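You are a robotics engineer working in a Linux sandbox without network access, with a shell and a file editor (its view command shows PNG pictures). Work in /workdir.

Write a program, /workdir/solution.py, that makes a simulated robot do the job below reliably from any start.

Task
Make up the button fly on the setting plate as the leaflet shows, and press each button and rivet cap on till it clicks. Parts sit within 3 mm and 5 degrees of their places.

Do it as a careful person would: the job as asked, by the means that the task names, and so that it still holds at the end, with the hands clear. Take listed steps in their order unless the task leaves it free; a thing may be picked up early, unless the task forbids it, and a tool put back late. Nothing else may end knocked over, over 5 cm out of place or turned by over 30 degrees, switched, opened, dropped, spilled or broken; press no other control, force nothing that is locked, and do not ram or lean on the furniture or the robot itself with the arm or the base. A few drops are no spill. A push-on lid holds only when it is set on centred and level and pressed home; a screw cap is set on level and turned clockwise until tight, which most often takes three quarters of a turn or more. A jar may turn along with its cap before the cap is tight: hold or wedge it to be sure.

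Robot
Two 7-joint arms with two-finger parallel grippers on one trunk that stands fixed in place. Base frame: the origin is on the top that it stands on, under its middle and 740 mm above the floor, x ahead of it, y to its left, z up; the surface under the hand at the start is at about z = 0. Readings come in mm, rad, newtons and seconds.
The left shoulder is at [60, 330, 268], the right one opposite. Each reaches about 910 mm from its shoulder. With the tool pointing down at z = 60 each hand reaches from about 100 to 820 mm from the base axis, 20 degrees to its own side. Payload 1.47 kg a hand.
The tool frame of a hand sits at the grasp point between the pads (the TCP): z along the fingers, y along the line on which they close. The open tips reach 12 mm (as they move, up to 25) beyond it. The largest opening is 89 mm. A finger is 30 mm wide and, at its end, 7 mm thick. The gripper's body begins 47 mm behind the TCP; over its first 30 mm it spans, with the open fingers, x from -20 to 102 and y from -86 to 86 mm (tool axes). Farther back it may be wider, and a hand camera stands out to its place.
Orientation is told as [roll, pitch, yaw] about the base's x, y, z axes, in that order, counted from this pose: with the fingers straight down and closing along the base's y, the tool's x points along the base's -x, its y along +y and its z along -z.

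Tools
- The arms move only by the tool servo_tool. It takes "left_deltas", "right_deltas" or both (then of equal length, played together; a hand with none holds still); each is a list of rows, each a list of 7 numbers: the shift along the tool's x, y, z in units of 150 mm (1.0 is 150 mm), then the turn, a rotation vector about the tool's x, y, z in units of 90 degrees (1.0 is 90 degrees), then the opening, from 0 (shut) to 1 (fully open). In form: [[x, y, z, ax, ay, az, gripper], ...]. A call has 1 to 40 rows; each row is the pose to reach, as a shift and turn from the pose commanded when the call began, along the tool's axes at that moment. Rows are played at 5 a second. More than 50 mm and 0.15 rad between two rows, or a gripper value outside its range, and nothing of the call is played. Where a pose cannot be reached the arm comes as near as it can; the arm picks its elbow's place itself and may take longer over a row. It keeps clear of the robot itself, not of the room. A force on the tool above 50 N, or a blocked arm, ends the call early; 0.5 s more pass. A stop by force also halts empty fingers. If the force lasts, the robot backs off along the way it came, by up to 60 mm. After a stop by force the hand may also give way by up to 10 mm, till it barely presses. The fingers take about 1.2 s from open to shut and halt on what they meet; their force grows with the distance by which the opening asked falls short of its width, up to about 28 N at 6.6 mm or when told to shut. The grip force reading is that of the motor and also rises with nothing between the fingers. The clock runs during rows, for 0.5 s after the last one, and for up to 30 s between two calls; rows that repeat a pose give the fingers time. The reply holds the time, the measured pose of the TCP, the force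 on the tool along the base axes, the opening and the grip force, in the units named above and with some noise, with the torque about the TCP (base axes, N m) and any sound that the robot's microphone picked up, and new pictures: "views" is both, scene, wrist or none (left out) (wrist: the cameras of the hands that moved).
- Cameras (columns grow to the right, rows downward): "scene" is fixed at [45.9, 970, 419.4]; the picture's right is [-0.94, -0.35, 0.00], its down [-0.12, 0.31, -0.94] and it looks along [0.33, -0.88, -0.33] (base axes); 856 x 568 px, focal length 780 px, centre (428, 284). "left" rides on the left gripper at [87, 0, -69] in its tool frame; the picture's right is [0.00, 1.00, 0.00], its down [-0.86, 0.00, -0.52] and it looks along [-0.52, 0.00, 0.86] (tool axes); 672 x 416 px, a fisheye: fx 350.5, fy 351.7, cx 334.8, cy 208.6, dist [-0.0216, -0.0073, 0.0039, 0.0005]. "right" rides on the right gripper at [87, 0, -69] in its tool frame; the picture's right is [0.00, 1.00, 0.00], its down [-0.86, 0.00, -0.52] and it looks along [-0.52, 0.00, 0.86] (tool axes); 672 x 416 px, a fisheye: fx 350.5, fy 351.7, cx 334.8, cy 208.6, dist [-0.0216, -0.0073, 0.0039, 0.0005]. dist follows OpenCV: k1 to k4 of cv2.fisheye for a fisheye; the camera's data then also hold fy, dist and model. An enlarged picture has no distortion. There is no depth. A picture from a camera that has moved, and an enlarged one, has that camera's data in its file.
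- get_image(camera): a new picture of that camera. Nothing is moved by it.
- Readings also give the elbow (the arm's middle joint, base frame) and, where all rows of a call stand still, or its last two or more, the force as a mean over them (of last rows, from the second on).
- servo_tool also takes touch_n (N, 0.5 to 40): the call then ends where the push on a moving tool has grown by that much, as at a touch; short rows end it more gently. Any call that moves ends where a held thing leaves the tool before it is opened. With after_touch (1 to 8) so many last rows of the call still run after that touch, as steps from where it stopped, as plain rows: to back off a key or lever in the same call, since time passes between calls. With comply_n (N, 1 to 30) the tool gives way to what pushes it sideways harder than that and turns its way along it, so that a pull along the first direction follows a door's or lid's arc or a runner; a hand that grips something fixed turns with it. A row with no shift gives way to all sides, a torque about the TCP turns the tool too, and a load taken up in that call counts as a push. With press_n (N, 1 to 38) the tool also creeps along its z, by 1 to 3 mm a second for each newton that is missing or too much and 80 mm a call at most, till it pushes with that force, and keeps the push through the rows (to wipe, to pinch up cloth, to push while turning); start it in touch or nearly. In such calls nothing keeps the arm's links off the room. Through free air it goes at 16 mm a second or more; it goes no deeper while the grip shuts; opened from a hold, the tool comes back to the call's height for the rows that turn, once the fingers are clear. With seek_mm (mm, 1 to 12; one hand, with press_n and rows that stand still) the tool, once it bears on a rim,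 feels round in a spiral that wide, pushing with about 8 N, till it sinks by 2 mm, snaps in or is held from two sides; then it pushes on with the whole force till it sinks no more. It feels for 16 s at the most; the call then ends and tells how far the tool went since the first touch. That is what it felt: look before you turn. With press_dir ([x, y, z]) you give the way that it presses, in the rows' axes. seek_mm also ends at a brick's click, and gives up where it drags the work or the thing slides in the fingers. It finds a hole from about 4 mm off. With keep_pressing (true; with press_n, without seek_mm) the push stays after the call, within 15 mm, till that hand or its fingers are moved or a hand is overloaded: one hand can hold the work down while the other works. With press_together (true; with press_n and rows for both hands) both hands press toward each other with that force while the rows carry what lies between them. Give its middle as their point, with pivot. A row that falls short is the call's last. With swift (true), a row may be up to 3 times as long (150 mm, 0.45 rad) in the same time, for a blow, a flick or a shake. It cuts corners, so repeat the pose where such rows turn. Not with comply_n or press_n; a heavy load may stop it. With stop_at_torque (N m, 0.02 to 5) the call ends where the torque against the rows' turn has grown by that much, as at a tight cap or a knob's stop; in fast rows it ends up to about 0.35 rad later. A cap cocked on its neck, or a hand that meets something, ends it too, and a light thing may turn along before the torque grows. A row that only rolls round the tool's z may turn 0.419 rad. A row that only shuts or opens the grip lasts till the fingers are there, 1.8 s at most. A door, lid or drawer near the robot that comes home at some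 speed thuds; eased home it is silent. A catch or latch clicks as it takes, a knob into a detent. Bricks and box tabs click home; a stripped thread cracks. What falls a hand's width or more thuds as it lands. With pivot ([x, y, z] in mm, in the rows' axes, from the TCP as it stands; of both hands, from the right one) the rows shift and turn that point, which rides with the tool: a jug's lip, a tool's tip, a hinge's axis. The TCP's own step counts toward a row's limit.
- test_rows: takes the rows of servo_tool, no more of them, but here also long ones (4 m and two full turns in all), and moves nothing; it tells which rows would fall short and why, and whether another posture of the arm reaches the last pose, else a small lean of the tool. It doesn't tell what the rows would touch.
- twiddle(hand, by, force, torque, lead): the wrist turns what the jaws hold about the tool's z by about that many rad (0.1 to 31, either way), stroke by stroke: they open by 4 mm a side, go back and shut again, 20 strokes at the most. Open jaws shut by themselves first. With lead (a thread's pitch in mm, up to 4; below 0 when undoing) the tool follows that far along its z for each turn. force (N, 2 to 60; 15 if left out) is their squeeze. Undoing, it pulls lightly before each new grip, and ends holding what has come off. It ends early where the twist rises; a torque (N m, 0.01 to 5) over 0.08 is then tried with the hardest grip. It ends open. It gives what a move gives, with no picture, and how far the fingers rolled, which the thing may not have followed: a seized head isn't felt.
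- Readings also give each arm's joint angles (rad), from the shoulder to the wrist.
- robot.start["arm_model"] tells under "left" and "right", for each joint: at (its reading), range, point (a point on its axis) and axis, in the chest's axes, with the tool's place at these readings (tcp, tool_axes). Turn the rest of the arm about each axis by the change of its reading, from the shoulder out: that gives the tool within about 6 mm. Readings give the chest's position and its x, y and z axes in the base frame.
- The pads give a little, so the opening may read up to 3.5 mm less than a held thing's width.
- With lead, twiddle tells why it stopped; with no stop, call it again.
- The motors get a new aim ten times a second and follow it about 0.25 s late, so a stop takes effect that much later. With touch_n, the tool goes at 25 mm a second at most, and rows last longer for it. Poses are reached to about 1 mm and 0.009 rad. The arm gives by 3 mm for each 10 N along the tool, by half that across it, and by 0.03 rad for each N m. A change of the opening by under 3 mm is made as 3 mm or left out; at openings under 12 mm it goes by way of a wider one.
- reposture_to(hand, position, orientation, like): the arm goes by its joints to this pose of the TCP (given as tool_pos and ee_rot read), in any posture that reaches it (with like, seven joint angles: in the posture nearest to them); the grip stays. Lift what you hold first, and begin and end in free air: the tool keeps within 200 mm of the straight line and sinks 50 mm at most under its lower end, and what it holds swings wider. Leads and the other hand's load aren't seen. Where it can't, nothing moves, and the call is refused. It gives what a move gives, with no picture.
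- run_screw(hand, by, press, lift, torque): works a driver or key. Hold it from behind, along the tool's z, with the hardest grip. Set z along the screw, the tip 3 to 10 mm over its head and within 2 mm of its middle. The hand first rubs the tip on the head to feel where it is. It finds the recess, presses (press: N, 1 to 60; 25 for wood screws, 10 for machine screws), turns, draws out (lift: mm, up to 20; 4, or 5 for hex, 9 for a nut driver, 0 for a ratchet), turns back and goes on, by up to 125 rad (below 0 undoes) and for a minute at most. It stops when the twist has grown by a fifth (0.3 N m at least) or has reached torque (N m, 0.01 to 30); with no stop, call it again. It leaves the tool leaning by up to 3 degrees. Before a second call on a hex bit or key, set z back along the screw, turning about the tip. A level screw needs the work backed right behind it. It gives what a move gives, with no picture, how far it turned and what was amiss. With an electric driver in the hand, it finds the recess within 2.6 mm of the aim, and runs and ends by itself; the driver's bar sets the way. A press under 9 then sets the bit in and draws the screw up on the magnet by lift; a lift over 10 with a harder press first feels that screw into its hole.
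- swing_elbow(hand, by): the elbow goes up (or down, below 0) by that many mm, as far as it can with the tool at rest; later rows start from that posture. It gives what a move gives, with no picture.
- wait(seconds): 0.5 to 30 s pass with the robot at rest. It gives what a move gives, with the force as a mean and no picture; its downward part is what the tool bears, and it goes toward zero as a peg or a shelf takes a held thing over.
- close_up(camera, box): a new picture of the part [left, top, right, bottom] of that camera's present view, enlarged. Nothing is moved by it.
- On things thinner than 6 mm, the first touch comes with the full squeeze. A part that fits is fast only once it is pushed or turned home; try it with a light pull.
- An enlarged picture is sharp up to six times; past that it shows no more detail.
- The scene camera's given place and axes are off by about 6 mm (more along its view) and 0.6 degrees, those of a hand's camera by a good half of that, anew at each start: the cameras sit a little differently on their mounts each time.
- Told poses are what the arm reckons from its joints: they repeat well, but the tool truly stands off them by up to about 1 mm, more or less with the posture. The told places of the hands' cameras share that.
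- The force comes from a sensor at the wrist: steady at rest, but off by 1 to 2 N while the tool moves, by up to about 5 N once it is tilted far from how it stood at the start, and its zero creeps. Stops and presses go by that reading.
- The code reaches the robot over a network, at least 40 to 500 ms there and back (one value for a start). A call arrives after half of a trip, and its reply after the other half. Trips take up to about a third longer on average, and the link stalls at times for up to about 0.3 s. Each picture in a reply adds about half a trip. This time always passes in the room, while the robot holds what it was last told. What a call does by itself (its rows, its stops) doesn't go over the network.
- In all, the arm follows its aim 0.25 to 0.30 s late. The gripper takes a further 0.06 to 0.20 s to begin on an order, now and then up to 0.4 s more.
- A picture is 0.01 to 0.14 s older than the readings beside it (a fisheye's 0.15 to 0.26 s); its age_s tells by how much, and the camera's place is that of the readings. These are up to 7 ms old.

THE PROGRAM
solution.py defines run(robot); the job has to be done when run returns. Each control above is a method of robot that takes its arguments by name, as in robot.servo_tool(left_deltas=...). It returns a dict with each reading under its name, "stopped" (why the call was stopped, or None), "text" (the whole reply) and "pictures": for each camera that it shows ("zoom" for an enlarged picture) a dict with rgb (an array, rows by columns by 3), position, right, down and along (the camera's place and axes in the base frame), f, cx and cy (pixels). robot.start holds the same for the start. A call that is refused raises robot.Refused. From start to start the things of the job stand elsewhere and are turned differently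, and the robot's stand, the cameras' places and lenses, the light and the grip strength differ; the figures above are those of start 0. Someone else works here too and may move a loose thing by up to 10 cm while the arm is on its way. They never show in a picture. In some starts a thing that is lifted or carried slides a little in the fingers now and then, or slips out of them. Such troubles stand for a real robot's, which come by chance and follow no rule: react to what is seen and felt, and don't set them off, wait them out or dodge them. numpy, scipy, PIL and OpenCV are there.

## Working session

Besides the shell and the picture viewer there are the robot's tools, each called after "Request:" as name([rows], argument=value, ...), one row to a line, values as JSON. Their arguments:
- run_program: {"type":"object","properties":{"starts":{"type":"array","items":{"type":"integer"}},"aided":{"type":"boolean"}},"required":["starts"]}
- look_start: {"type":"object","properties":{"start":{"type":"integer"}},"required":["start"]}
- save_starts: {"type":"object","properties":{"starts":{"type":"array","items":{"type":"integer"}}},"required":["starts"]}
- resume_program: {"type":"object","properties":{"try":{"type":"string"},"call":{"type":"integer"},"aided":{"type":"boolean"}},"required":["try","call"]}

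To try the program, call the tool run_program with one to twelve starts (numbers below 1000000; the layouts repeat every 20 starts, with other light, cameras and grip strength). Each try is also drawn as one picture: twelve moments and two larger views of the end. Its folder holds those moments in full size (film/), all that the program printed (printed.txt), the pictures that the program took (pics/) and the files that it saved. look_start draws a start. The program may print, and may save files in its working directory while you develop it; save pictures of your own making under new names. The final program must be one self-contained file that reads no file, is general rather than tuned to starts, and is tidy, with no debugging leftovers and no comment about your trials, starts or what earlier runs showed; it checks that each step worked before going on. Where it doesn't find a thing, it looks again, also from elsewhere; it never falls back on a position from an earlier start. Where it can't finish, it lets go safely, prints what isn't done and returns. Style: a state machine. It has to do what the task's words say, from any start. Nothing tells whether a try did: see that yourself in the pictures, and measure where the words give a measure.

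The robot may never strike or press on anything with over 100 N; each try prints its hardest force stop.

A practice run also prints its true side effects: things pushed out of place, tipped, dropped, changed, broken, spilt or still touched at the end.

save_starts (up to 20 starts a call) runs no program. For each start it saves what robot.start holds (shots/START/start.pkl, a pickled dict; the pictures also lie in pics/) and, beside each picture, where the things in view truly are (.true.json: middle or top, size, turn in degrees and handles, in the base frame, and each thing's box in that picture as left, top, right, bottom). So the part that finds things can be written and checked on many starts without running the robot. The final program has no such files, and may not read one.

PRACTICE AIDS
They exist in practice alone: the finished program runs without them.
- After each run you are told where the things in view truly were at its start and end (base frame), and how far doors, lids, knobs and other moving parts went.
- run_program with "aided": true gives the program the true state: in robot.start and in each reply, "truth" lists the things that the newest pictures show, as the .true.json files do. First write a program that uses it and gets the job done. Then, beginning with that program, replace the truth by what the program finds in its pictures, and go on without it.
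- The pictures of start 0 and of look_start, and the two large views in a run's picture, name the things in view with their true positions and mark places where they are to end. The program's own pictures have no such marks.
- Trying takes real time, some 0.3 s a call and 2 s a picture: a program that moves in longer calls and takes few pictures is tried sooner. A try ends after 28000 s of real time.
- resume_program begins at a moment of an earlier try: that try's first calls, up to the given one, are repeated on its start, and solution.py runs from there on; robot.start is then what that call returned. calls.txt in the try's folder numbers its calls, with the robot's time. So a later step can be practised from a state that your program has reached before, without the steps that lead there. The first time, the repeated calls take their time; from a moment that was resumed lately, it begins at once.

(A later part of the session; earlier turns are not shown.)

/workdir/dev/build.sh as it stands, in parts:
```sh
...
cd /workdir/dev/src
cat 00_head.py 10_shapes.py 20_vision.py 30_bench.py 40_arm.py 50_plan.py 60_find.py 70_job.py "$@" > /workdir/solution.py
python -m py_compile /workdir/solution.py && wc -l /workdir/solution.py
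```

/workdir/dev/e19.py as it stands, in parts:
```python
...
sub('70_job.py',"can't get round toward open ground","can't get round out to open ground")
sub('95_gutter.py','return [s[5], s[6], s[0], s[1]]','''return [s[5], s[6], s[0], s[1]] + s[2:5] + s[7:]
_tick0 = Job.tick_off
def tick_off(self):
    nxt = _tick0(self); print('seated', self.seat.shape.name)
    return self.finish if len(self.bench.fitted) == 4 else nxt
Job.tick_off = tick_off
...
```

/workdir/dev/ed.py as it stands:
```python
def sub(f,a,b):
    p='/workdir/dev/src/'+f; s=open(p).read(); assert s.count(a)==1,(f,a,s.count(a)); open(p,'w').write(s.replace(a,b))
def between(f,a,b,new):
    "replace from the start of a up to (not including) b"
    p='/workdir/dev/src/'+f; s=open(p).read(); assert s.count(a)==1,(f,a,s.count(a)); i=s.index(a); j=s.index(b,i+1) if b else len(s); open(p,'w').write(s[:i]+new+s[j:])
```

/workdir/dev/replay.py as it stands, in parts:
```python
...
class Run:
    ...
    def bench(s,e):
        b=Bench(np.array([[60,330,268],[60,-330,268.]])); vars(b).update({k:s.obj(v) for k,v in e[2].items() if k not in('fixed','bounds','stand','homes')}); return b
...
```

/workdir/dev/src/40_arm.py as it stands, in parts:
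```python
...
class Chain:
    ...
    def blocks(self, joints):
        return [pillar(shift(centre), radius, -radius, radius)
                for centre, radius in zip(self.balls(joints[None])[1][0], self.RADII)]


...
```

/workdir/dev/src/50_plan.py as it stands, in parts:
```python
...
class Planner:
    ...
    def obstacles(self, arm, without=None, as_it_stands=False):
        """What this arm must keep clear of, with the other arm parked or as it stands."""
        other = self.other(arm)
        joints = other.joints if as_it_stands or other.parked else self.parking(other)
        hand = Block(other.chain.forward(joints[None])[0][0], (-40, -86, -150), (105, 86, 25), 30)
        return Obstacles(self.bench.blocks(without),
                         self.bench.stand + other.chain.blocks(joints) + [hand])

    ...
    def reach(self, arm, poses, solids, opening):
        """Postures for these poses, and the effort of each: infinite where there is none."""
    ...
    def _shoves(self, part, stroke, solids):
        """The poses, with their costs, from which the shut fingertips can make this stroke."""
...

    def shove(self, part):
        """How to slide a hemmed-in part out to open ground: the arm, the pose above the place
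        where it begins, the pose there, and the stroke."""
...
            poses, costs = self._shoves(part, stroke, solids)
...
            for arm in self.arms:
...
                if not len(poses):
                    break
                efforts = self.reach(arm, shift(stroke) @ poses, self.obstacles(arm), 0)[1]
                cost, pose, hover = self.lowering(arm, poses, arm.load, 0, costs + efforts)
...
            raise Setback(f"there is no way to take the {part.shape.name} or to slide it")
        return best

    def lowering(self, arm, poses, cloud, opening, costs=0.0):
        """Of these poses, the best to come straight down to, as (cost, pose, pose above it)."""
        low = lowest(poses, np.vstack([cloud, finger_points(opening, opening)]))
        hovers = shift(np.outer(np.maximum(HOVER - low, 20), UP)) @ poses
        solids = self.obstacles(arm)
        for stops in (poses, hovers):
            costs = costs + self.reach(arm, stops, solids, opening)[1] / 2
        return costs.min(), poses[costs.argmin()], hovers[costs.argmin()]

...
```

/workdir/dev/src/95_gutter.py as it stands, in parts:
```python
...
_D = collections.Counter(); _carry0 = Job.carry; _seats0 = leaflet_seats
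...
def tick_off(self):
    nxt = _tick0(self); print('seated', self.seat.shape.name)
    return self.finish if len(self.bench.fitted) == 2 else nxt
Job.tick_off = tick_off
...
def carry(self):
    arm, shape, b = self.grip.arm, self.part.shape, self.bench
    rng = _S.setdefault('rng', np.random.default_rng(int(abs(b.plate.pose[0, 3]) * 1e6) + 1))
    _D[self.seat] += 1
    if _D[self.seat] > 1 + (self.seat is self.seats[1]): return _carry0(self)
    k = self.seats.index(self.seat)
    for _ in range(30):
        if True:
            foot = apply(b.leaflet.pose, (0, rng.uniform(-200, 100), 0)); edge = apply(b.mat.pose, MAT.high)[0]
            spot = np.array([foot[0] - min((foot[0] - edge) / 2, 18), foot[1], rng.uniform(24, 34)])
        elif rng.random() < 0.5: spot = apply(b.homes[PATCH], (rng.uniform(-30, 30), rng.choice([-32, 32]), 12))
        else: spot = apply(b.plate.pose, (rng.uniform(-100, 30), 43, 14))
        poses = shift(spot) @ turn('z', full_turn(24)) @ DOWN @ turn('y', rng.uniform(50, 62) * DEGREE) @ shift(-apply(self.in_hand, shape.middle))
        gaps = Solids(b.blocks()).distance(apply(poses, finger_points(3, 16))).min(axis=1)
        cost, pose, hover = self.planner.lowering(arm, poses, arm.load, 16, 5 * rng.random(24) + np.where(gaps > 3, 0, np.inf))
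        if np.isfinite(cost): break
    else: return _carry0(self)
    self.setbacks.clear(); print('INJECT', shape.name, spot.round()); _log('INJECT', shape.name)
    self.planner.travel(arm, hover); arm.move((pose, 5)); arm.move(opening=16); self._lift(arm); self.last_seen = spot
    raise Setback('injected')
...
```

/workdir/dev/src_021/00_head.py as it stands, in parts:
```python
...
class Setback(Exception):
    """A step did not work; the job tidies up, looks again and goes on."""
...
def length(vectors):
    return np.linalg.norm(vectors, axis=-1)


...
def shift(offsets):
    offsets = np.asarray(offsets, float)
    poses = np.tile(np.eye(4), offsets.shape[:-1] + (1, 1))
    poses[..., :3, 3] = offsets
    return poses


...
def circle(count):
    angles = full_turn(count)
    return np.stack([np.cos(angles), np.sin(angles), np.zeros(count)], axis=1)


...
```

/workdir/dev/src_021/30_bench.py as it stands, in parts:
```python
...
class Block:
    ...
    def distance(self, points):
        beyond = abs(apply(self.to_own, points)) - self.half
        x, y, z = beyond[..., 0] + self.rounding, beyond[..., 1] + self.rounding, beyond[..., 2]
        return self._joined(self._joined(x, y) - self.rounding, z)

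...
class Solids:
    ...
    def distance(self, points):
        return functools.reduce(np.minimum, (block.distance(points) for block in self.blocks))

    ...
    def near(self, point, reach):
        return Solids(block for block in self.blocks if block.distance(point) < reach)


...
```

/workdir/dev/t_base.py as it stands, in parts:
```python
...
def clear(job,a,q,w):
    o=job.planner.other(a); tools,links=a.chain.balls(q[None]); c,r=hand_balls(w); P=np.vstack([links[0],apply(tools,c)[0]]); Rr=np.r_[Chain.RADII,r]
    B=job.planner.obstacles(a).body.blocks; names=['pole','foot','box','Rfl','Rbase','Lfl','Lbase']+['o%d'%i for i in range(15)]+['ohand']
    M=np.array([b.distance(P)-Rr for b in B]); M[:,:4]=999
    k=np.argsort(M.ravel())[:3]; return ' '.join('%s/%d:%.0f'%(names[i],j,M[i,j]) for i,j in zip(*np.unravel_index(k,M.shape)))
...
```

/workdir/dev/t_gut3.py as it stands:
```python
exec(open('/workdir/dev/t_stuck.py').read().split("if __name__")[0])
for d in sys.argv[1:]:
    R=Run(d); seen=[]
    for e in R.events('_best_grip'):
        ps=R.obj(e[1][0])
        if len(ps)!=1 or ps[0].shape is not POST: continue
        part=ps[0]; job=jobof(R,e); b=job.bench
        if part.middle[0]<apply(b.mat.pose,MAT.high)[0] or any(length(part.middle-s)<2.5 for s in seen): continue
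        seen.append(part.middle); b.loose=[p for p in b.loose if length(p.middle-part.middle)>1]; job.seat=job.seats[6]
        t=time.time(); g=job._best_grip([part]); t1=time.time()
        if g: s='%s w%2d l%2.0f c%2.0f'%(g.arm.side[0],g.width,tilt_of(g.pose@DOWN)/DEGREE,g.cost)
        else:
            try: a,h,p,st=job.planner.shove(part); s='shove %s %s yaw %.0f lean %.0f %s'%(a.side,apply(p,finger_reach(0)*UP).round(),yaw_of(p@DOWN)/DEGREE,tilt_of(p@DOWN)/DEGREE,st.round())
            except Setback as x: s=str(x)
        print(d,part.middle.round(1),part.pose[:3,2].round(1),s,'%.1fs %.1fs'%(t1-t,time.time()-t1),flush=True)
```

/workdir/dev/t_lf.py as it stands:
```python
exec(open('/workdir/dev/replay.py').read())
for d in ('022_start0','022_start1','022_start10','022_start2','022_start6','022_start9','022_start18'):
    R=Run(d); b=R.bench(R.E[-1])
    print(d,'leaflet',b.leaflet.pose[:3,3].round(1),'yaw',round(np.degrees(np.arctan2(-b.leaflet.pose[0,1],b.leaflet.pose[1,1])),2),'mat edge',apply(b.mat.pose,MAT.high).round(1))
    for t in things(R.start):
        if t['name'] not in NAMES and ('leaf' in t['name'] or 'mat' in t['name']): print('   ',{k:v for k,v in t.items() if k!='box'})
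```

View /workdir/dev/m1.png

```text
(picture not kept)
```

```bash
cd /workdir/dev; cat > e21.py <<'E'
from ed import *
between('50_plan.py','    def shove(','    def lowering(','''    def shove(self, part):
        """How to slide a hemmed-in part out to open ground: the arm, the pose above the place
        where it begins, the pose there, and the stroke."""
        solids = Solids(self.bench.blocks(part)).near(part.middle, 330)
        ways, best, least = circle(8) @ self.bench.mat.pose[:3, :3].T, None, np.inf
        for stroke in np.vstack([far * ways for far in (280, 210, 140, 70, 30)]):
            poses, costs = self._shoves(part, stroke, solids)
            hemmed = solids.distance(part.middle + stroke + 30 * circle(16)) < 0
            costs += 10 * (hemmed & np.roll(hemmed, 8)).any() + 12 * hemmed.mean()
            costs += 30 * (solids.distance(part.middle + stroke) < 0) + length(stroke) / 200
            for arm in self.arms:
                poses, costs = poses[costs < least], costs[costs < least]
                if not len(poses):
                    break
                efforts = self.reach(arm, shift(stroke) @ poses, self.obstacles(arm), 0)[1]
                cost, pose, hover = self.lowering(arm, poses, arm.load, 0, costs + efforts)
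                if cost < least:
                    best, least = (arm, hover, pose, stroke), cost
        if not best:
            raise Setback(f"there is no way to take the {part.shape.name} or to slide it")
        return best

''')
sub('95_gutter.py','len(self.bench.fitted) == 4','len(self.bench.fitted) == 2')
sub('95_gutter.py','if _D[self.seat] > 1:','if _D[self.seat] > 1 + (self.seat is self.seats[1]):')
sub('95_gutter.py',"print('INJECT'","self.setbacks.clear(); print('INJECT'")
sub('95_gutter.py',"* 1e6))","* 1e6) + 1)")
E
python e21.py; timeout 500 python t_gut3.py 023_start1 023_start9; ./build.sh 90_debug.py 95_gutter.py
```

```text
023_start1 [531.  140.4   2.9] [ 0.7  0.7 -0.4] shove left [528. 113.   1.] yaw 90 lean 9 [ -0. 140.   0.] 1.5s 14.4s
023_start1 [540.4 245.6   2.9] [-0.8 -0.5 -0.4] shove left [524. 261.   2.] yaw 90 lean 9 [30.  0.  0.] 0.8s 12.2s
023_start1 [538.2 244.6   4.8] [-0.9 -0.5 -0. ] shove left [529. 222.   1.] yaw 90 lean 9 [-0. 30.  0.] 0.8s 13.5s
023_start1 [540.9 242.5   2.9] [-0.6 -0.7 -0.4] shove left [529. 217.   3.] yaw 76 lean 17 [-0. 70.  0.] 0.8s 12.7s
023_start9 [522.5 217.    7. ] [-0. -0.  1.] l w 3 l 0 c 2 0.2s 0.0s
023_start9 [543.3 -26.7   3. ] [ 0.2 -0.9 -0.4] shove left [527. -15.  -0.] yaw 45 lean 0 [ 21. -21.  -0.] 0.9s 44.3s
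023_start9 [544.3 -31.7   3. ] [ 0.1 -0.9 -0.4] l w10 l 5 c45 1.1s 0.0s
023_start9 [547.8 217.    3. ] [ 0.5  0.7 -0.4] shove left [537. 233.   2.] yaw -0 lean 9 [  -1. -280.   -0.] 0.9s 19.9s
023_start9 [554.7   5.7   7. ] [-0. -0.  1.] shove left [543.  22.   4.] yaw -0 lean 17 [ -0. -70.  -0.] 1.0s 21.4s
023_start9 [555.   -5.8   7. ] [-0.  0.  1.] shove left [543.  10.   4.] yaw -0 lean 17 [ -0. -70.  -0.] 0.9s 22.0s
023_start9 [587.5 -42.1   7. ] [-0. -0.  1.] r w 3 l 0 c 2 0.3s 0.0s
2275 /workdir/solution.py
```

Request:
run_program(starts=[0,1,3,5,9,13,15,18], aided=true)

```text
start 0: the program ran to its end; ended at 561 s after 283 calls; force stops 0; side effects: none; picture: runs/024_start0/film.png
truly, at the start (base frame, mm): button tack middle [195.0, -5.0, 15.0], turned -90.0 degrees; button tack middle [207.0, -40.0, 15.0], turned -90.0 degrees; button tack middle [175.0, 51.0, 15.0], turned 143.0 degrees; button tack middle [160.0, -254.0, 6.0], turned -168.0 degrees; button tack middle [119.0, -88.0, 6.0], turned -116.0 degrees; rivet post middle [442.0, 215.0, 16.0], turned -3.0 degrees; rivet post middle [410.0, 66.0, 16.0], turned 9.0 degrees; denim fly piece middle [349.0, 373.0, 25.0], turned -90.0 degrees; leather patch middle [410.0, -40.0, 23.0], turned 0.0 degrees; jeans button middle [260.0, 0.0, 14.0], turned -90.0 degrees; jeans button middle [296.0, -165.0, 14.0], turned -21.0 degrees; jeans button middle [286.0, -44.0, 14.0], turned -25.0 degrees; jeans button middle [368.0, -146.0, 14.0], turned -168.0 degrees; jeans button middle [334.0, -89.0, 14.0], turned -128.0 degrees; rivet cap middle [172.0, 108.0, 13.0], turned 134.0 degrees; rivet cap middle [174.0, -35.0, 13.0], turned 4.0 degrees
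truly, at the end (base frame, mm): button tack middle [195.0, -5.0, 15.0], turned -90.0 degrees; button tack middle [207.0, -40.0, 15.0], turned -90.0 degrees; button tack middle [175.0, 51.0, 15.0], turned 143.0 degrees; button tack middle [160.0, -254.0, 6.0], turned -168.0 degrees; button tack middle [119.0, -88.0, 6.0], turned -116.0 degrees; rivet post middle [270.0, 230.0, 26.0], turned 27.0 degrees; rivet post middle [228.0, 230.0, 26.0], turned 65.0 degrees; denim fly piece middle [349.0, 373.0, 25.0], turned -90.0 degrees; leather patch middle [410.0, -40.0, 23.0], turned 0.0 degrees; jeans button middle [260.0, 0.0, 14.0], turned -90.0 degrees; jeans button middle [296.0, -165.0, 14.0], turned -21.0 degrees; jeans button middle [286.0, -44.0, 14.0], turned -25.0 degrees; jeans button middle [368.0, -146.0, 14.0], turned -168.0 degrees; jeans button middle [334.0, -89.0, 14.0], turned -128.0 degrees; rivet cap middle [172.0, 108.0, 13.0], turned 134.0 degrees; rivet cap middle [174.0, -35.0, 13.0], turned 4.0 degrees
INJECT rivet post [475.   2.  33.]
carry: reposture_to was refused: it found no way there; nothing moved
seated rivet post
INJECT rivet post [475. 235.  32.]
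carry: injected
shove rivet post[468.43 257.05   2.92]/111 left [  1. 280.  -0.] 21s
INJECT rivet post [474. -33.  34.]
carry: injected
shove rivet post[467.13 -41.65   2.94]/112 right [  -1. -210.    0.] 32s
seated rivet post
Not fitted: 5 x tack, 1 x denim, 1 x leather patch, 5 x button, 2 x rivet cap
clock 561 real 1009 views 97

start 1: the program ran to its end; ended at 960 s after 445 calls; force stops 0; side effects: none; picture: runs/024_start1/film.png
truly, at the start (base frame, mm): button tack middle [245.0, -55.0, 15.0], turned -90.0 degrees; button tack middle [257.0, -90.0, 15.0], turned -90.0 degrees; button tack middle [508.0, -137.0, 15.0], turned 1.0 degrees; button tack middle [275.0, -261.0, 6.0], turned 11.0 degrees; button tack middle [252.0, -228.0, 15.0], turned -134.0 degrees; rivet post middle [405.0, -35.0, 16.0], turned -56.0 degrees; rivet post middle [498.0, -7.0, 16.0], turned -24.0 degrees; denim fly piece middle [399.0, 323.0, 25.0], turned -90.0 degrees; leather patch middle [460.0, -90.0, 23.0], turned 0.0 degrees; jeans button middle [310.0, -50.0, 14.0], turned -90.0 degrees; jeans button middle [325.0, -88.0, 14.0], turned -90.0 degrees; jeans button middle [351.0, -135.0, 14.0], turned 104.0 degrees; jeans button middle [213.0, 29.0, 14.0], turned -95.0 degrees; jeans button middle [310.0, -228.0, 14.0], turned -114.0 degrees; rivet cap middle [473.0, -242.0, 4.0], turned -116.0 degrees; rivet cap middle [390.0, -243.0, 4.0], turned 91.0 degrees
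truly, at the end (base frame, mm): button tack middle [245.0, -55.0, 15.0], turned -90.0 degrees; button tack middle [257.0, -90.0, 15.0], turned -90.0 degrees; button tack middle [379.0, -51.0, 15.0], turned 2.0 degrees; button tack middle [275.0, -261.0, 6.0], turned 11.0 degrees; button tack middle [252.0, -228.0, 15.0], turned -134.0 degrees; rivet post middle [278.0, 180.0, 26.0], turned -146.0 degrees; rivet post middle [320.0, 180.0, 26.0], turned -65.0 degrees; denim fly piece middle [399.0, 323.0, 25.0], turned -90.0 degrees; leather patch middle [460.0, -90.0, 23.0], turned 0.0 degrees; jeans button middle [310.0, -50.0, 14.0], turned -90.0 degrees; jeans button middle [325.0, -88.0, 14.0], turned -90.0 degrees; jeans button middle [351.0, -135.0, 14.0], turned 104.0 degrees; jeans button middle [213.0, 29.0, 14.0], turned -95.0 degrees; jeans button middle [310.0, -228.0, 14.0], turned -114.0 degrees; rivet cap middle [459.0, 27.0, 13.0], turned -76.0 degrees; rivet cap middle [390.0, -243.0, 4.0], turned 91.0 degrees
seated rivet post
INJECT rivet post [522.  22.  33.]
carry: reposture_to was refused: it found no way there; nothing moved
INJECT rivet post [ 522. -130.   34.]
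carry: injected
shove rivet post[ 523.84 -152.3     2.9 ]/111 right [  -0. -140.   -0.] 26s
shove: the fingers met something beside the rivet post
shove rivet post[ 523.96 -152.73    2.99]/109 right [  -0. -140.   -0.] 51s
shove: the fingers met something beside the rivet post
shove rivet post[ 523.76 -152.39    2.91]/111 right [  -0. -140.   -0.] 26s
shove: the fingers met something beside the rivet post
shove rivet post[ 523.41 -152.35    2.94]/112 left [ -0. -70.  -0.] 21s
shove: the fingers met something beside the rivet post
shove rivet post[ 523.73 -152.15    2.94]/112 right [  -0. -140.   -0.] 19s
shove: the fingers met something beside the rivet post
shove rivet post[ 523.44 -152.49    2.9 ]/111 right [  -0. -140.   -0.] 31s
shove rivet post[ 501.07 -242.72    2.92]/111 right [30. -0.  0.] 59s
pick: the fingers met something beside the rivet post
seated rivet post
Not fitted: 5 x tack, 1 x denim, 1 x leather patch, 5 x button, 2 x rivet cap
clock 960 real 1754 views 148

start 3: the program ran to its end; ended at 852 s after 387 calls; force stops 0; side effects: none; picture: runs/024_start3/film.png
truly, at the start (base frame, mm): button tack middle [195.0, -55.0, 15.0], turned -90.0 degrees; button tack middle [207.0, -90.0, 15.0], turned -90.0 degrees; button tack middle [327.0, -147.0, 15.0], turned -96.0 degrees; button tack middle [91.0, -191.0, 6.0], turned 144.0 degrees; button tack middle [216.0, -198.0, 15.0], turned -105.0 degrees; rivet post middle [381.0, 98.0, 16.0], turned 129.0 degrees; denim fly piece middle [350.0, 323.0, 25.0], turned -90.0 degrees; leather patch middle [410.0, -90.0, 23.0], turned 0.0 degrees; jeans button middle [260.0, -50.0, 14.0], turned -90.0 degrees; jeans button middle [437.0, -151.0, 14.0], turned 28.0 degrees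; jeans button middle [175.0, -94.0, 14.0], turned 165.0 degrees; jeans button middle [269.0, -125.0, 14.0], turned -170.0 degrees; jeans button middle [413.0, -217.0, 14.0], turned 44.0 degrees; rivet cap middle [297.0, -93.0, 13.0], turned 48.0 degrees; rivet cap middle [365.0, -137.0, 13.0], turned 143.0 degrees; button fly leaflet middle [576.0, 118.0, 133.0], turned -91.0 degrees
truly, at the end (base frame, mm): button tack middle [195.0, -55.0, 15.0], turned -90.0 degrees; button tack middle [207.0, -90.0, 15.0], turned -90.0 degrees; button tack middle [327.0, -147.0, 15.0], turned -96.0 degrees; button tack middle [91.0, -191.0, 6.0], turned 144.0 degrees; button tack middle [216.0, -198.0, 15.0], turned -105.0 degrees; rivet post middle [271.0, 180.0, 26.0], turned 127.0 degrees; rivet post middle [228.0, 180.0, 26.0], turned -65.0 degrees; denim fly piece middle [350.0, 323.0, 25.0], turned -90.0 degrees; leather patch middle [410.0, -90.0, 23.0], turned 0.0 degrees; jeans button middle [260.0, -50.0, 14.0], turned -90.0 degrees; jeans button middle [437.0, -151.0, 14.0], turned 28.0 degrees; jeans button middle [175.0, -94.0, 14.0], turned 165.0 degrees; jeans button middle [269.0, -125.0, 14.0], turned -170.0 degrees; jeans button middle [413.0, -217.0, 14.0], turned 44.0 degrees; rivet cap middle [297.0, -93.0, 13.0], turned 48.0 degrees; rivet cap middle [365.0, -137.0, 13.0], turned 143.0 degrees
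INJECT rivet post [470.  48.  34.]
carry: injected
seated rivet post
shove rivet post[469.89  48.88   7.  ]/0 left [  1. 280.  -0.] 28s
shove: the fingers met something beside the rivet post
shove rivet post[469.9   49.37   7.  ]/0 left [  -0. -140.    0.] 29s
shove: there is no way to take the rivet post or to slide it
inspect: a rivet post has left its seat
lower: the rivet post stops 3.8 mm above its seat
seated rivet post
shove rivet post[468.99 -82.61   7.  ]/0 right [  -1. -210.    0.] 22s
shove: the fingers met something beside the rivet post
shove rivet post[469.28 -82.53   7.  ]/0 left [  -1. -210.    0.] 35s
shove: the fingers met something beside the rivet post
shove rivet post[469.35 -82.73   7.  ]/0 left [  -1. -210.   -0.] 23s
shove: the fingers met something beside the rivet post
shove rivet post[469.33 -82.89   7.  ]/0 right [  -1. -210.   -0.] 25s
seated rivet post
Not fitted: 5 x tack, 1 x denim, 1 x leather patch, 5 x button, 2 x rivet cap
clock 852 real 1633 views 125

start 5: the program ran to its end; ended at 729 s after 361 calls; force stops 0; side effects: none; picture: runs/024_start5/film.png
truly, at the start (base frame, mm): button tack middle [195.0, -55.0, 15.0], turned -90.0 degrees; button tack middle [207.0, -90.0, 15.0], turned -90.0 degrees; button tack middle [363.0, -189.0, 15.0], turned 151.0 degrees; button tack middle [55.0, -221.0, 6.0], turned 58.0 degrees; button tack middle [143.0, -134.0, 6.0], turned -34.0 degrees; rivet post middle [305.0, -105.0, 16.0], turned 171.0 degrees; rivet post middle [361.0, -68.0, 16.0], turned 51.0 degrees; denim fly piece middle [350.0, 323.0, 25.0], turned -90.0 degrees; leather patch middle [410.0, -90.0, 23.0], turned 0.0 degrees; jeans button middle [260.0, -50.0, 14.0], turned -90.0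 degrees; jeans button middle [246.0, -243.0, 5.0], turned -111.0 degrees; jeans button middle [331.0, -144.0, 14.0], turned 144.0 degrees; jeans button middle [400.0, -135.0, 14.0], turned -108.0 degrees; jeans button middle [322.0, -221.0, 14.0], turned 149.0 degrees; rivet cap middle [411.0, -221.0, 13.0], turned -85.0 degrees; rivet cap middle [422.0, -172.0, 13.0], turned -128.0 degrees
truly, at the end (base frame, mm): button tack middle [195.0, -55.0, 15.0], turned -90.0 degrees; button tack middle [207.0, -90.0, 15.0], turned -90.0 degrees; button tack middle [363.0, -189.0, 15.0], turned 151.0 degrees; button tack middle [55.0, -221.0, 6.0], turned 58.0 degrees; button tack middle [143.0, -134.0, 6.0], turned -34.0 degrees; rivet post middle [228.0, 180.0, 26.0], turned -120.0 degrees; rivet post middle [270.0, 180.0, 26.0], turned 72.0 degrees; denim fly piece middle [350.0, 323.0, 25.0], turned -90.0 degrees; leather patch middle [410.0, -90.0, 23.0], turned 0.0 degrees; jeans button middle [260.0, -50.0, 14.0], turned -90.0 degrees; jeans button middle [246.0, -243.0, 5.0], turned -111.0 degrees; jeans button middle [331.0, -144.0, 14.0], turned 144.0 degrees; jeans button middle [400.0, -134.0, 14.0], turned -107.0 degrees; jeans button middle [322.0, -221.0, 14.0], turned 149.0 degrees; rivet cap middle [411.0, -221.0, 13.0], turned -85.0 degrees; rivet cap middle [422.0, -172.0, 13.0], turned -128.0 degrees
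INJECT rivet post [474. -60.  34.]
carry: injected
seated rivet post
shove rivet post[475.77 -37.66   3.12]/114 right [  -0. -280.   -0.] 29s
shove rivet post[478.12 -97.48   2.91]/109 right [  -0. -210.   -0.] 32s
shove rivet post[ 480.13 -119.59    2.94]/112 right [  -0. -140.   -0.] 49s
INJECT rivet post [474. -93.  34.]
carry: injected
INJECT rivet post [473.  12.  33.]
carry: injected
seated rivet post
Not fitted: 5 x tack, 1 x denim, 1 x leather patch, 5 x button, 2 x rivet cap
clock 729 real 1305 views 118

start 9: the program ran to its end; ended at 1539 s after 920 calls; force stops 0; side effects: none; picture: runs/024_start9/film.png
truly, at the start (base frame, mm): button tack middle [245.0, -55.0, 15.0], turned -90.0 degrees; button tack middle [257.0, -90.0, 15.0], turned -90.0 degrees; button tack middle [469.0, -197.0, 15.0], turned -6.0 degrees; button tack middle [281.0, -265.0, 6.0], turned 58.0 degrees; button tack middle [174.0, -182.0, 6.0], turned -147.0 degrees; rivet post middle [521.0, 217.0, 7.0], turned -114.0 degrees; rivet post middle [472.0, 0.0, 16.0], turned 42.0 degrees; denim fly piece middle [400.0, 323.0, 25.0], turned -90.0 degrees; leather patch middle [460.0, -90.0, 23.0], turned 0.0 degrees; jeans button middle [310.0, -50.0, 14.0], turned -90.0 degrees; jeans button middle [370.0, -165.0, 14.0], turned -151.0 degrees; jeans button middle [376.0, -225.0, 14.0], turned -52.0 degrees; jeans button middle [199.0, -79.0, 7.0], turned 48.0 degrees; jeans button middle [302.0, -148.0, 14.0], turned -119.0 degrees; rivet cap middle [349.0, -26.0, 13.0], turned -168.0 degrees; rivet cap middle [479.0, -142.0, 13.0], turned 28.0 degrees
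truly, at the end (base frame, mm): button tack middle [245.0, -55.0, 15.0], turned -90.0 degrees; button tack middle [257.0, -90.0, 15.0], turned -90.0 degrees; button tack middle [469.0, -197.0, 15.0], turned -7.0 degrees; button tack middle [174.0, -182.0, 6.0], turned -147.0 degrees; rivet post middle [553.0, 413.0, 3.0], turned -109.0 degrees; rivet post middle [319.0, 181.0, 26.0], turned -3.0 degrees; denim fly piece middle [399.0, 323.0, 25.0], turned -90.0 degrees; leather patch middle [460.0, -90.0, 23.0], turned 0.0 degrees; jeans button middle [310.0, -50.0, 14.0], turned -90.0 degrees; jeans button middle [370.0, -165.0, 14.0], turned -151.0 degrees; jeans button middle [376.0, -225.0, 14.0], turned -53.0 degrees; jeans button middle [199.0, -79.0, 7.0], turned 48.0 degrees; jeans button middle [302.0, -148.0, 14.0], turned -119.0 degrees; rivet cap middle [349.0, -26.0, 13.0], turned -168.0 degrees; rivet cap middle [479.0, -142.0, 13.0], turned 28.0 degrees; small blue jeans middle [399.0, 634.0, 30.0], its own corners (two of the hem, then the upper outer ends) [[392.0, 645.0, 2.0], [316.0, 637.0, 6.0], [296.0, 580.0, 16.0], [393.0, 693.0, 61.0]], the middle of its top edge [402.0, 621.0, 37.0], 22% lying open
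pick: stopped in row 6 (left hand): the held thing left the tool; the commanded pose is now the measured one
INJECT rivet post [535.  43.  31.]
carry: injected
seated rivet post
pick: stopped in row 6 (left hand): the held thing left the tool; the commanded pose is now the measured one
INJECT rivet post [534. 198.  32.]
carry: injected
shove rivet post[543.65 213.97   2.95]/112 left [  -0. -280.   -0.] 22s
shove: the fingers met something beside the rivet post
shove rivet post[543.61 213.99   2.87]/110 left [  -0. -280.   -0.] 20s
shove: the fingers met something beside the rivet post
shove rivet post[543.61 213.58   2.98]/112 left [  0. 280.   0.] 28s
shove rivet post[544.03 284.67   2.94]/112 left [  0. 210.   0.] 13s
shove rivet post[551.17 402.31   2.92]/111 left [  0. 140.   0.] 23s
choose: no rivet post has been found
approach: the rivet cap is no longer where it was
approach: the rivet post is no longer where it was
choose: no rivet post has been found
shove rivet post[551.51 402.52   2.83]/110 left [  0. 140.   0.] 12s
choose: no rivet post has been found
shove rivet post[549.31 403.43   2.94]/112 left [ 0. 30.  0.] 14s
shove rivet post[551.37 411.62   2.98]/112 left [21. 21.  0.] 16s
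Not fitted: 1 x rivet post, 5 x tack, 1 x denim, 1 x leather patch, 5 x button, 2 x rivet cap
clock 1539 real 2681 views 440

start 13: the program ran to its end; ended at 911 s after 479 calls; force stops 0; side effects: none; picture: runs/024_start13/film.png
truly, at the start (base frame, mm): button tack middle [245.0, -5.0, 15.0], turned -90.0 degrees; button tack middle [257.0, -40.0, 15.0], turned -90.0 degrees; button tack middle [225.0, 174.0, 15.0], turned 65.0 degrees; button tack middle [142.0, -110.0, 6.0], turned 144.0 degrees; button tack middle [259.0, -194.0, 3.0], turned -68.0 degrees; rivet post middle [509.0, 146.0, 16.0], turned -57.0 degrees; rivet post middle [432.0, 176.0, 16.0], turned 33.0 degrees; denim fly piece middle [399.0, 373.0, 25.0], turned -90.0 degrees; leather patch middle [460.0, -40.0, 23.0], turned 0.0 degrees; jeans button middle [310.0, 0.0, 14.0], turned -90.0 degrees; jeans button middle [377.0, -179.0, 14.0], turned -130.0 degrees; jeans button middle [211.0, 14.0, 14.0], turned 70.0 degrees; jeans button middle [432.0, -78.0, 14.0], turned -174.0 degrees; jeans button middle [428.0, -162.0, 14.0], turned -90.0 degrees; rivet cap middle [214.0, 52.0, 13.0], turned -52.0 degrees; rivet cap middle [441.0, -125.0, 13.0], turned -127.0 degrees
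truly, at the end (base frame, mm): button tack middle [245.0, -5.0, 15.0], turned -90.0 degrees; button tack middle [257.0, -40.0, 15.0], turned -90.0 degrees; button tack middle [225.0, 174.0, 15.0], turned 65.0 degrees; button tack middle [142.0, -110.0, 6.0], turned 144.0 degrees; button tack middle [259.0, -194.0, 3.0], turned -68.0 degrees; rivet post middle [319.0, 230.0, 26.0], turned -57.0 degrees; rivet post middle [278.0, 230.0, 26.0], turned 34.0 degrees; denim fly piece middle [399.0, 373.0, 25.0], turned -90.0 degrees; leather patch middle [460.0, -40.0, 23.0], turned 0.0 degrees; jeans button middle [310.0, 0.0, 14.0], turned -90.0 degrees; jeans button middle [377.0, -179.0, 14.0], turned -130.0 degrees; jeans button middle [211.0, 14.0, 14.0], turned 70.0 degrees; jeans button middle [432.0, -78.0, 14.0], turned -174.0 degrees; jeans button middle [428.0, -162.0, 14.0], turned -90.0 degrees; rivet cap middle [214.0, 52.0, 13.0], turned -52.0 degrees; rivet cap middle [441.0, -125.0, 13.0], turned -127.0 degrees
INJECT rivet post [522.  51.  33.]
carry: injected
seated rivet post
shove rivet post[518.19  26.57   2.96]/112 right [   1. -280.    0.] 27s
INJECT rivet post [521. 174.  33.]
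carry: injected
shove rivet post[528.5 175.4   7. ]/0 left [ -1. 210.  -0.] 15s
INJECT rivet post [523. -12.  33.]
carry: injected
shove rivet post[534.93 -24.45   2.88]/111 right [   1. -210.    0.] 22s
pick: the rivet post has left the fingers
inspect: stopped (right hand): the held thing left the tool; the commanded pose is now the measured one
seated rivet post
Not fitted: 5 x tack, 1 x denim, 1 x leather patch, 5 x button, 2 x rivet cap
clock 911 real 1570 views 163

start 15: the program ran to its end; ended at 2872 s after 1600 calls; force stops 0; side effects: none; picture: runs/024_start15/film.png
truly, at the start (base frame, mm): button tack middle [245.0, -55.0, 15.0], turned -90.0 degrees; button tack middle [257.0, -90.0, 15.0], turned -90.0 degrees; button tack middle [224.0, 27.0, 15.0], turned -111.0 degrees; button tack middle [278.0, -238.0, 8.0], turned -25.0 degrees; button tack middle [104.0, -178.0, 6.0], turned 13.0 degrees; rivet post middle [474.0, 37.0, 16.0], turned -13.0 degrees; rivet post middle [481.0, 162.0, 16.0], turned -175.0 degrees; denim fly piece middle [399.0, 323.0, 25.0], turned -90.0 degrees; leather patch middle [460.0, -90.0, 23.0], turned 0.0 degrees; jeans button middle [310.0, -50.0, 14.0], turned -90.0 degrees; jeans button middle [216.0, -104.0, 14.0], turned -76.0 degrees; jeans button middle [502.0, -135.0, 14.0], turned -51.0 degrees; jeans button middle [400.0, -197.0, 14.0], turned 94.0 degrees; jeans button middle [315.0, -238.0, 6.0], turned -141.0 degrees; rivet cap middle [422.0, -129.0, 13.0], turned -52.0 degrees; rivet cap middle [357.0, -215.0, 13.0], turned -161.0 degrees
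truly, at the end (base frame, mm): button tack middle [245.0, -55.0, 15.0], turned -90.0 degrees; button tack middle [257.0, -90.0, 15.0], turned -90.0 degrees; button tack middle [224.0, 27.0, 15.0], turned -111.0 degrees; button tack middle [278.0, -238.0, 8.0], turned -26.0 degrees; button tack middle [104.0, -178.0, 6.0], turned 13.0 degrees; rivet post middle [552.0, -28.0, 3.0], turned 122.0 degrees; rivet post middle [319.0, 180.0, 26.0], turned 145.0 degrees; denim fly piece middle [399.0, 323.0, 25.0], turned -90.0 degrees; leather patch middle [460.0, -90.0, 23.0], turned 0.0 degrees; jeans button middle [310.0, -50.0, 14.0], turned -90.0 degrees; jeans button middle [216.0, -104.0, 14.0], turned -76.0 degrees; jeans button middle [502.0, -135.0, 14.0], turned -51.0 degrees; jeans button middle [400.0, -197.0, 14.0], turned 94.0 degrees; jeans button middle [315.0, -238.0, 6.0], turned -141.0 degrees; rivet cap middle [422.0, -129.0, 13.0], turned -52.0 degrees; rivet cap middle [357.0, -215.0, 13.0], turned -161.0 degrees
INJECT rivet post [530. -22.  34.]
carry: injected
seated rivet post
shove rivet post[533.27 -37.48   2.95]/112 left [   0. -210.   -0.] 70s
INJECT rivet post [525. 205.  32.]
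carry: injected
shove rivet post[539.89 192.37   3.02]/108 right [   0. -280.   -0.] 26s
shove rivet post[542.54 177.82   2.93]/111 right [   0. -280.   -0.] 30s
shove rivet post[542.63  34.27   2.94]/112 left [   0. -210.   -0.] 28s
shove rivet post[541.51  12.19   2.9 ]/111 left [   0. -140.   -0.] 34s
shove rivet post[542.87 -14.1    3.  ]/113 left [   0. -140.   -0.] 30s
shove rivet post[541.56 -32.25   2.96]/112 left [   0. -140.   -0.] 30s
INJECT rivet post [530.  -3.  28.]
carry: injected
shove rivet post[548.52  -6.93   2.92]/111 left [   0. -140.   -0.] 18s
choose: no rivet post has been found
study: the rivet post is no longer where it was
choose: no rivet post has been found
choose: no rivet post has been found
choose: no rivet post has been found
approach: the rivet post is no longer where it was
choose: no rivet post has been found
choose: no rivet post has been found
approach: the rivet post is no longer where it was
study: the rivet post is no longer where it was
choose: no rivet post has been found
approach: the rivet post is no longer where it was
Not fitted: 1 x rivet post, 5 x tack, 1 x denim, 1 x leather patch, 5 x button, 2 x rivet cap
clock 2872 real 4728 views 822

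start 18: the program ran to its end; ended at 504 s after 259 calls; force stops 0; side effects: none; picture: runs/024_start18/film.png
truly, at the start (base frame, mm): button tack middle [245.0, -55.0, 15.0], turned -90.0 degrees; button tack middle [257.0, -90.0, 15.0], turned -90.0 degrees; button tack middle [413.0, -189.0, 15.0], turned 170.0 degrees; button tack middle [219.0, -141.0, 15.0], turned -19.0 degrees; button tack middle [193.0, -298.0, 6.0], turned -119.0 degrees; rivet post middle [443.0, 197.0, 16.0], turned -2.0 degrees; rivet post middle [458.0, 102.0, 16.0], turned -44.0 degrees; denim fly piece middle [400.0, 323.0, 25.0], turned -90.0 degrees; leather patch middle [460.0, -90.0, 23.0], turned 0.0 degrees; jeans button middle [310.0, -50.0, 14.0], turned -90.0 degrees; jeans button middle [355.0, -58.0, 14.0], turned 73.0 degrees; jeans button middle [297.0, -241.0, 5.0], turned 128.0 degrees; jeans button middle [198.0, -73.0, 5.0], turned 88.0 degrees; jeans button middle [260.0, -131.0, 14.0], turned 104.0 degrees; rivet cap middle [494.0, -161.0, 13.0], turned -121.0 degrees; rivet cap middle [514.0, -115.0, 6.0], turned 91.0 degrees
truly, at the end (base frame, mm): button tack middle [245.0, -55.0, 15.0], turned -90.0 degrees; button tack middle [257.0, -90.0, 15.0], turned -90.0 degrees; button tack middle [413.0, -189.0, 15.0], turned 170.0 degrees; button tack middle [219.0, -141.0, 15.0], turned -18.0 degrees; button tack middle [193.0, -298.0, 6.0], turned -119.0 degrees; rivet post middle [320.0, 180.0, 26.0], turned -12.0 degrees; rivet post middle [278.0, 180.0, 26.0], turned 170.0 degrees; denim fly piece middle [400.0, 323.0, 25.0], turned -90.0 degrees; leather patch middle [460.0, -90.0, 23.0], turned 0.0 degrees; jeans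 button middle [310.0, -50.0, 14.0], turned -90.0 degrees; jeans button middle [355.0, -58.0, 14.0], turned 73.0 degrees; jeans button middle [297.0, -241.0, 5.0], turned 128.0 degrees; jeans button middle [198.0, -73.0, 5.0], turned 88.0 degrees; jeans button middle [260.0, -131.0, 14.0], turned 104.0 degrees; rivet cap middle [494.0, -161.0, 13.0], turned -121.0 degrees; rivet cap middle [514.0, -115.0, 6.0], turned 91.0 degrees
INJECT rivet post [526. -15.  32.]
carry: injected
seated rivet post
INJECT rivet post [527. -48.  33.]
carry: injected
INJECT rivet post [526.   1.  33.]
carry: injected
seated rivet post
Not fitted: 5 x tack, 1 x denim, 1 x leather patch, 5 x button, 2 x rivet cap
clock 504 real 921 views 88
```

```bash
cd /workdir; cp runs/021_start101/solution.py solution.py; for s in 1 3 9; do echo "== $s"; grep -B1 "SETBACK shove the fingers" runs/024_start$s/log.txt | grep "#" | cut -c1-112; done; sed -i "s/for d in (.*):/for d in sys.argv[1:]:/" dev/t_lf.py; python dev/t_lf.py 024_start1 024_start3 024_start9 024_start15 | cut -c1-200; echo; grep -n "is_seated\|SETBACK\| LOWER" runs/024_start3/log.txt | cut -c1-110 | head -40
```

```text
== 1
 306.9         #173 servo_ right [ 519.9 -124.5   27.2] rot [0.152, 0.0, -1.571] F [0.3, -0.5, -0.3] w 0.0 stopp
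 370.7         #196 servo_ right [ 516.3 -125.3   28.8] rot [-0.304, -0.002, 1.571] F [0.3, -0.3, 0.2] w 0.0 sto
 435.6         #220 servo_ right [ 520.  -125.1   27.2] rot [0.145, -0.006, -1.572] F [0.3, -0.1, 0.0] w 0.0 sto
 499.4         #247 servo_ left [ 516.05 -124.5    28.9 ] rot [-0.3, -0.005, 1.564] F [0.4, -0.1, 0.4] w 0.0 sto
 559.2         #272 servo_ right [ 519.7 -124.9   27.3] rot [0.15, 0.0, -1.576] F [-0.2, -0.1, 0.5] w 0.0 stoppe
== 3
 237.4         #125 servo_ left [465.9   24.62  27.3 ] rot [0.15, 0.002, -1.578] F [0.0, 0.0, 0.8] w 0.0 stopped
 564.5         #280 servo_ right [465.  -59.1  27.3] rot [0.152, 0.0, -1.574] F [0.2, -0.1, -0.1] w 0.0 stopped 
 642.5         #306 servo_ left [463.1  -58.38  28.5 ] rot [-0.298, 0.002, 1.564] F [0.5, -0.4, 1.2] w 0.0 stopp
 707.8         #329 servo_ left [463.3  -58.88  28.4 ] rot [-0.3, 0.0, 1.569] F [0.3, -0.5, 0.8] w 0.0 stopped i
== 9
 409.5         #236 servo_ left [539.74 237.94  29.1 ] rot [0.15, -0.005, -1.573] F [-0.7, 0.0, 0.0] w 0.0 stopp
 467.9         #259 servo_ left [531.14 230.24  29.8 ] rot [0.003, 0.3, -3.135] F [-0.8, 0.0, 0.2] w 0.0 stopped
024_start1 leaflet [535.7  32.5   2. ] yaw -0.41 mat edge [508.1 447.2   9. ]
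024_start3 leaflet [479.6 116.7   2. ] yaw -0.75 mat edge [460.5 445.9   9. ]
    {'name': 'button fly leaflet', 'centre': [576.0, 118.0, 133.0], 'size': [420.0, 193.0, 265.0], 'yaw': -91.0, 'tilt': 0, 'foot_top_z': [0.0, 265.0]}
024_start9 leaflet [551.7 193.7   2. ] yaw 0.49 mat edge [510.3 446.5   9. ]
024_start15 leaflet [544.4 129.1   2. ] yaw 1.49 mat edge [509.2 447.8   9.1]

121: 150.7      is_seated [v42 seat] -> False (2.6s)
125: 156.0      is_seated [v43 seat] -> False (1.3s)
151: 180.3 LOWER real 336
164: 192.6      is_seated [v48 seat] -> True (1.6s)
183: 237.4   SETBACK shove the fingers met something beside the rivet post
192: 245.0      is_seated [v51 seat] -> True (2.4s)
194: 245.0      is_seated [v52 seat] -> False (2.9s)
198: 252.0      is_seated [v53 seat] -> False (1.7s)
233: 314.3      is_seated [v58 seat] -> True (1.4s)
235: 314.3      is_seated [v59 seat] -> False (1.1s)
239: 320.7      is_seated [v60 seat] -> False (1.8s)
257: 336.2   SETBACK shove there is no way to take the rivet post or to slide it
265: 367.3      is_seated [v65 seat] -> False (2.9s)
269: 372.8      is_seated [v67 seat] -> False (1.6s)
271: 372.8      is_seated [v66 seat] -> False (1.1s)
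275: 378.4      is_seated [v68 seat] -> False (1.6s)
320: 414.6 LOWER real 852
330: 422.3 LOWER real 867
342: 431.3 LOWER real 885
352: 438.6 LOWER real 900
364: 447.1 LOWER real 917
376: 455.4 LOWER real 935
386: 462.8 LOWER real 950
393: 468.4   SETBACK lower the rivet post stops 3.8 mm above its seat
409: 483.9      is_seated [v88 seat] -> False (1.4s)
413: 488.7      is_seated [v89 seat] -> False (4.0s)
433: 506.1 LOWER real 1023
446: 518.0      is_seated [v92 seat] -> True (1.4s)
468: 564.5   SETBACK shove the fingers met something beside the rivet post
477: 572.7      is_seated [v95 seat] -> True (1.4s)
479: 572.7      is_seated [v96 seat] -> False (1.1s)
483: 578.9      is_seated [v97 seat] -> False (3.2s)
513: 642.5   SETBACK shove the fingers met something beside the rivet post
522: 650.1      is_seated [v103 seat] -> True (2.5s)
524: 650.1      is_seated [v104 seat] -> False (1.2s)
528: 656.6      is_seated [v105 seat] -> False (1.3s)
555: 707.8   SETBACK shove the fingers met something beside the rivet post
564: 715.7      is_seated [v110 seat] -> True (1.5s)
566: 715.7      is_seated [v111 seat] -> False (1.1s)
570: 722.2      is_seated [v112 seat] -> False (1.4s)
```

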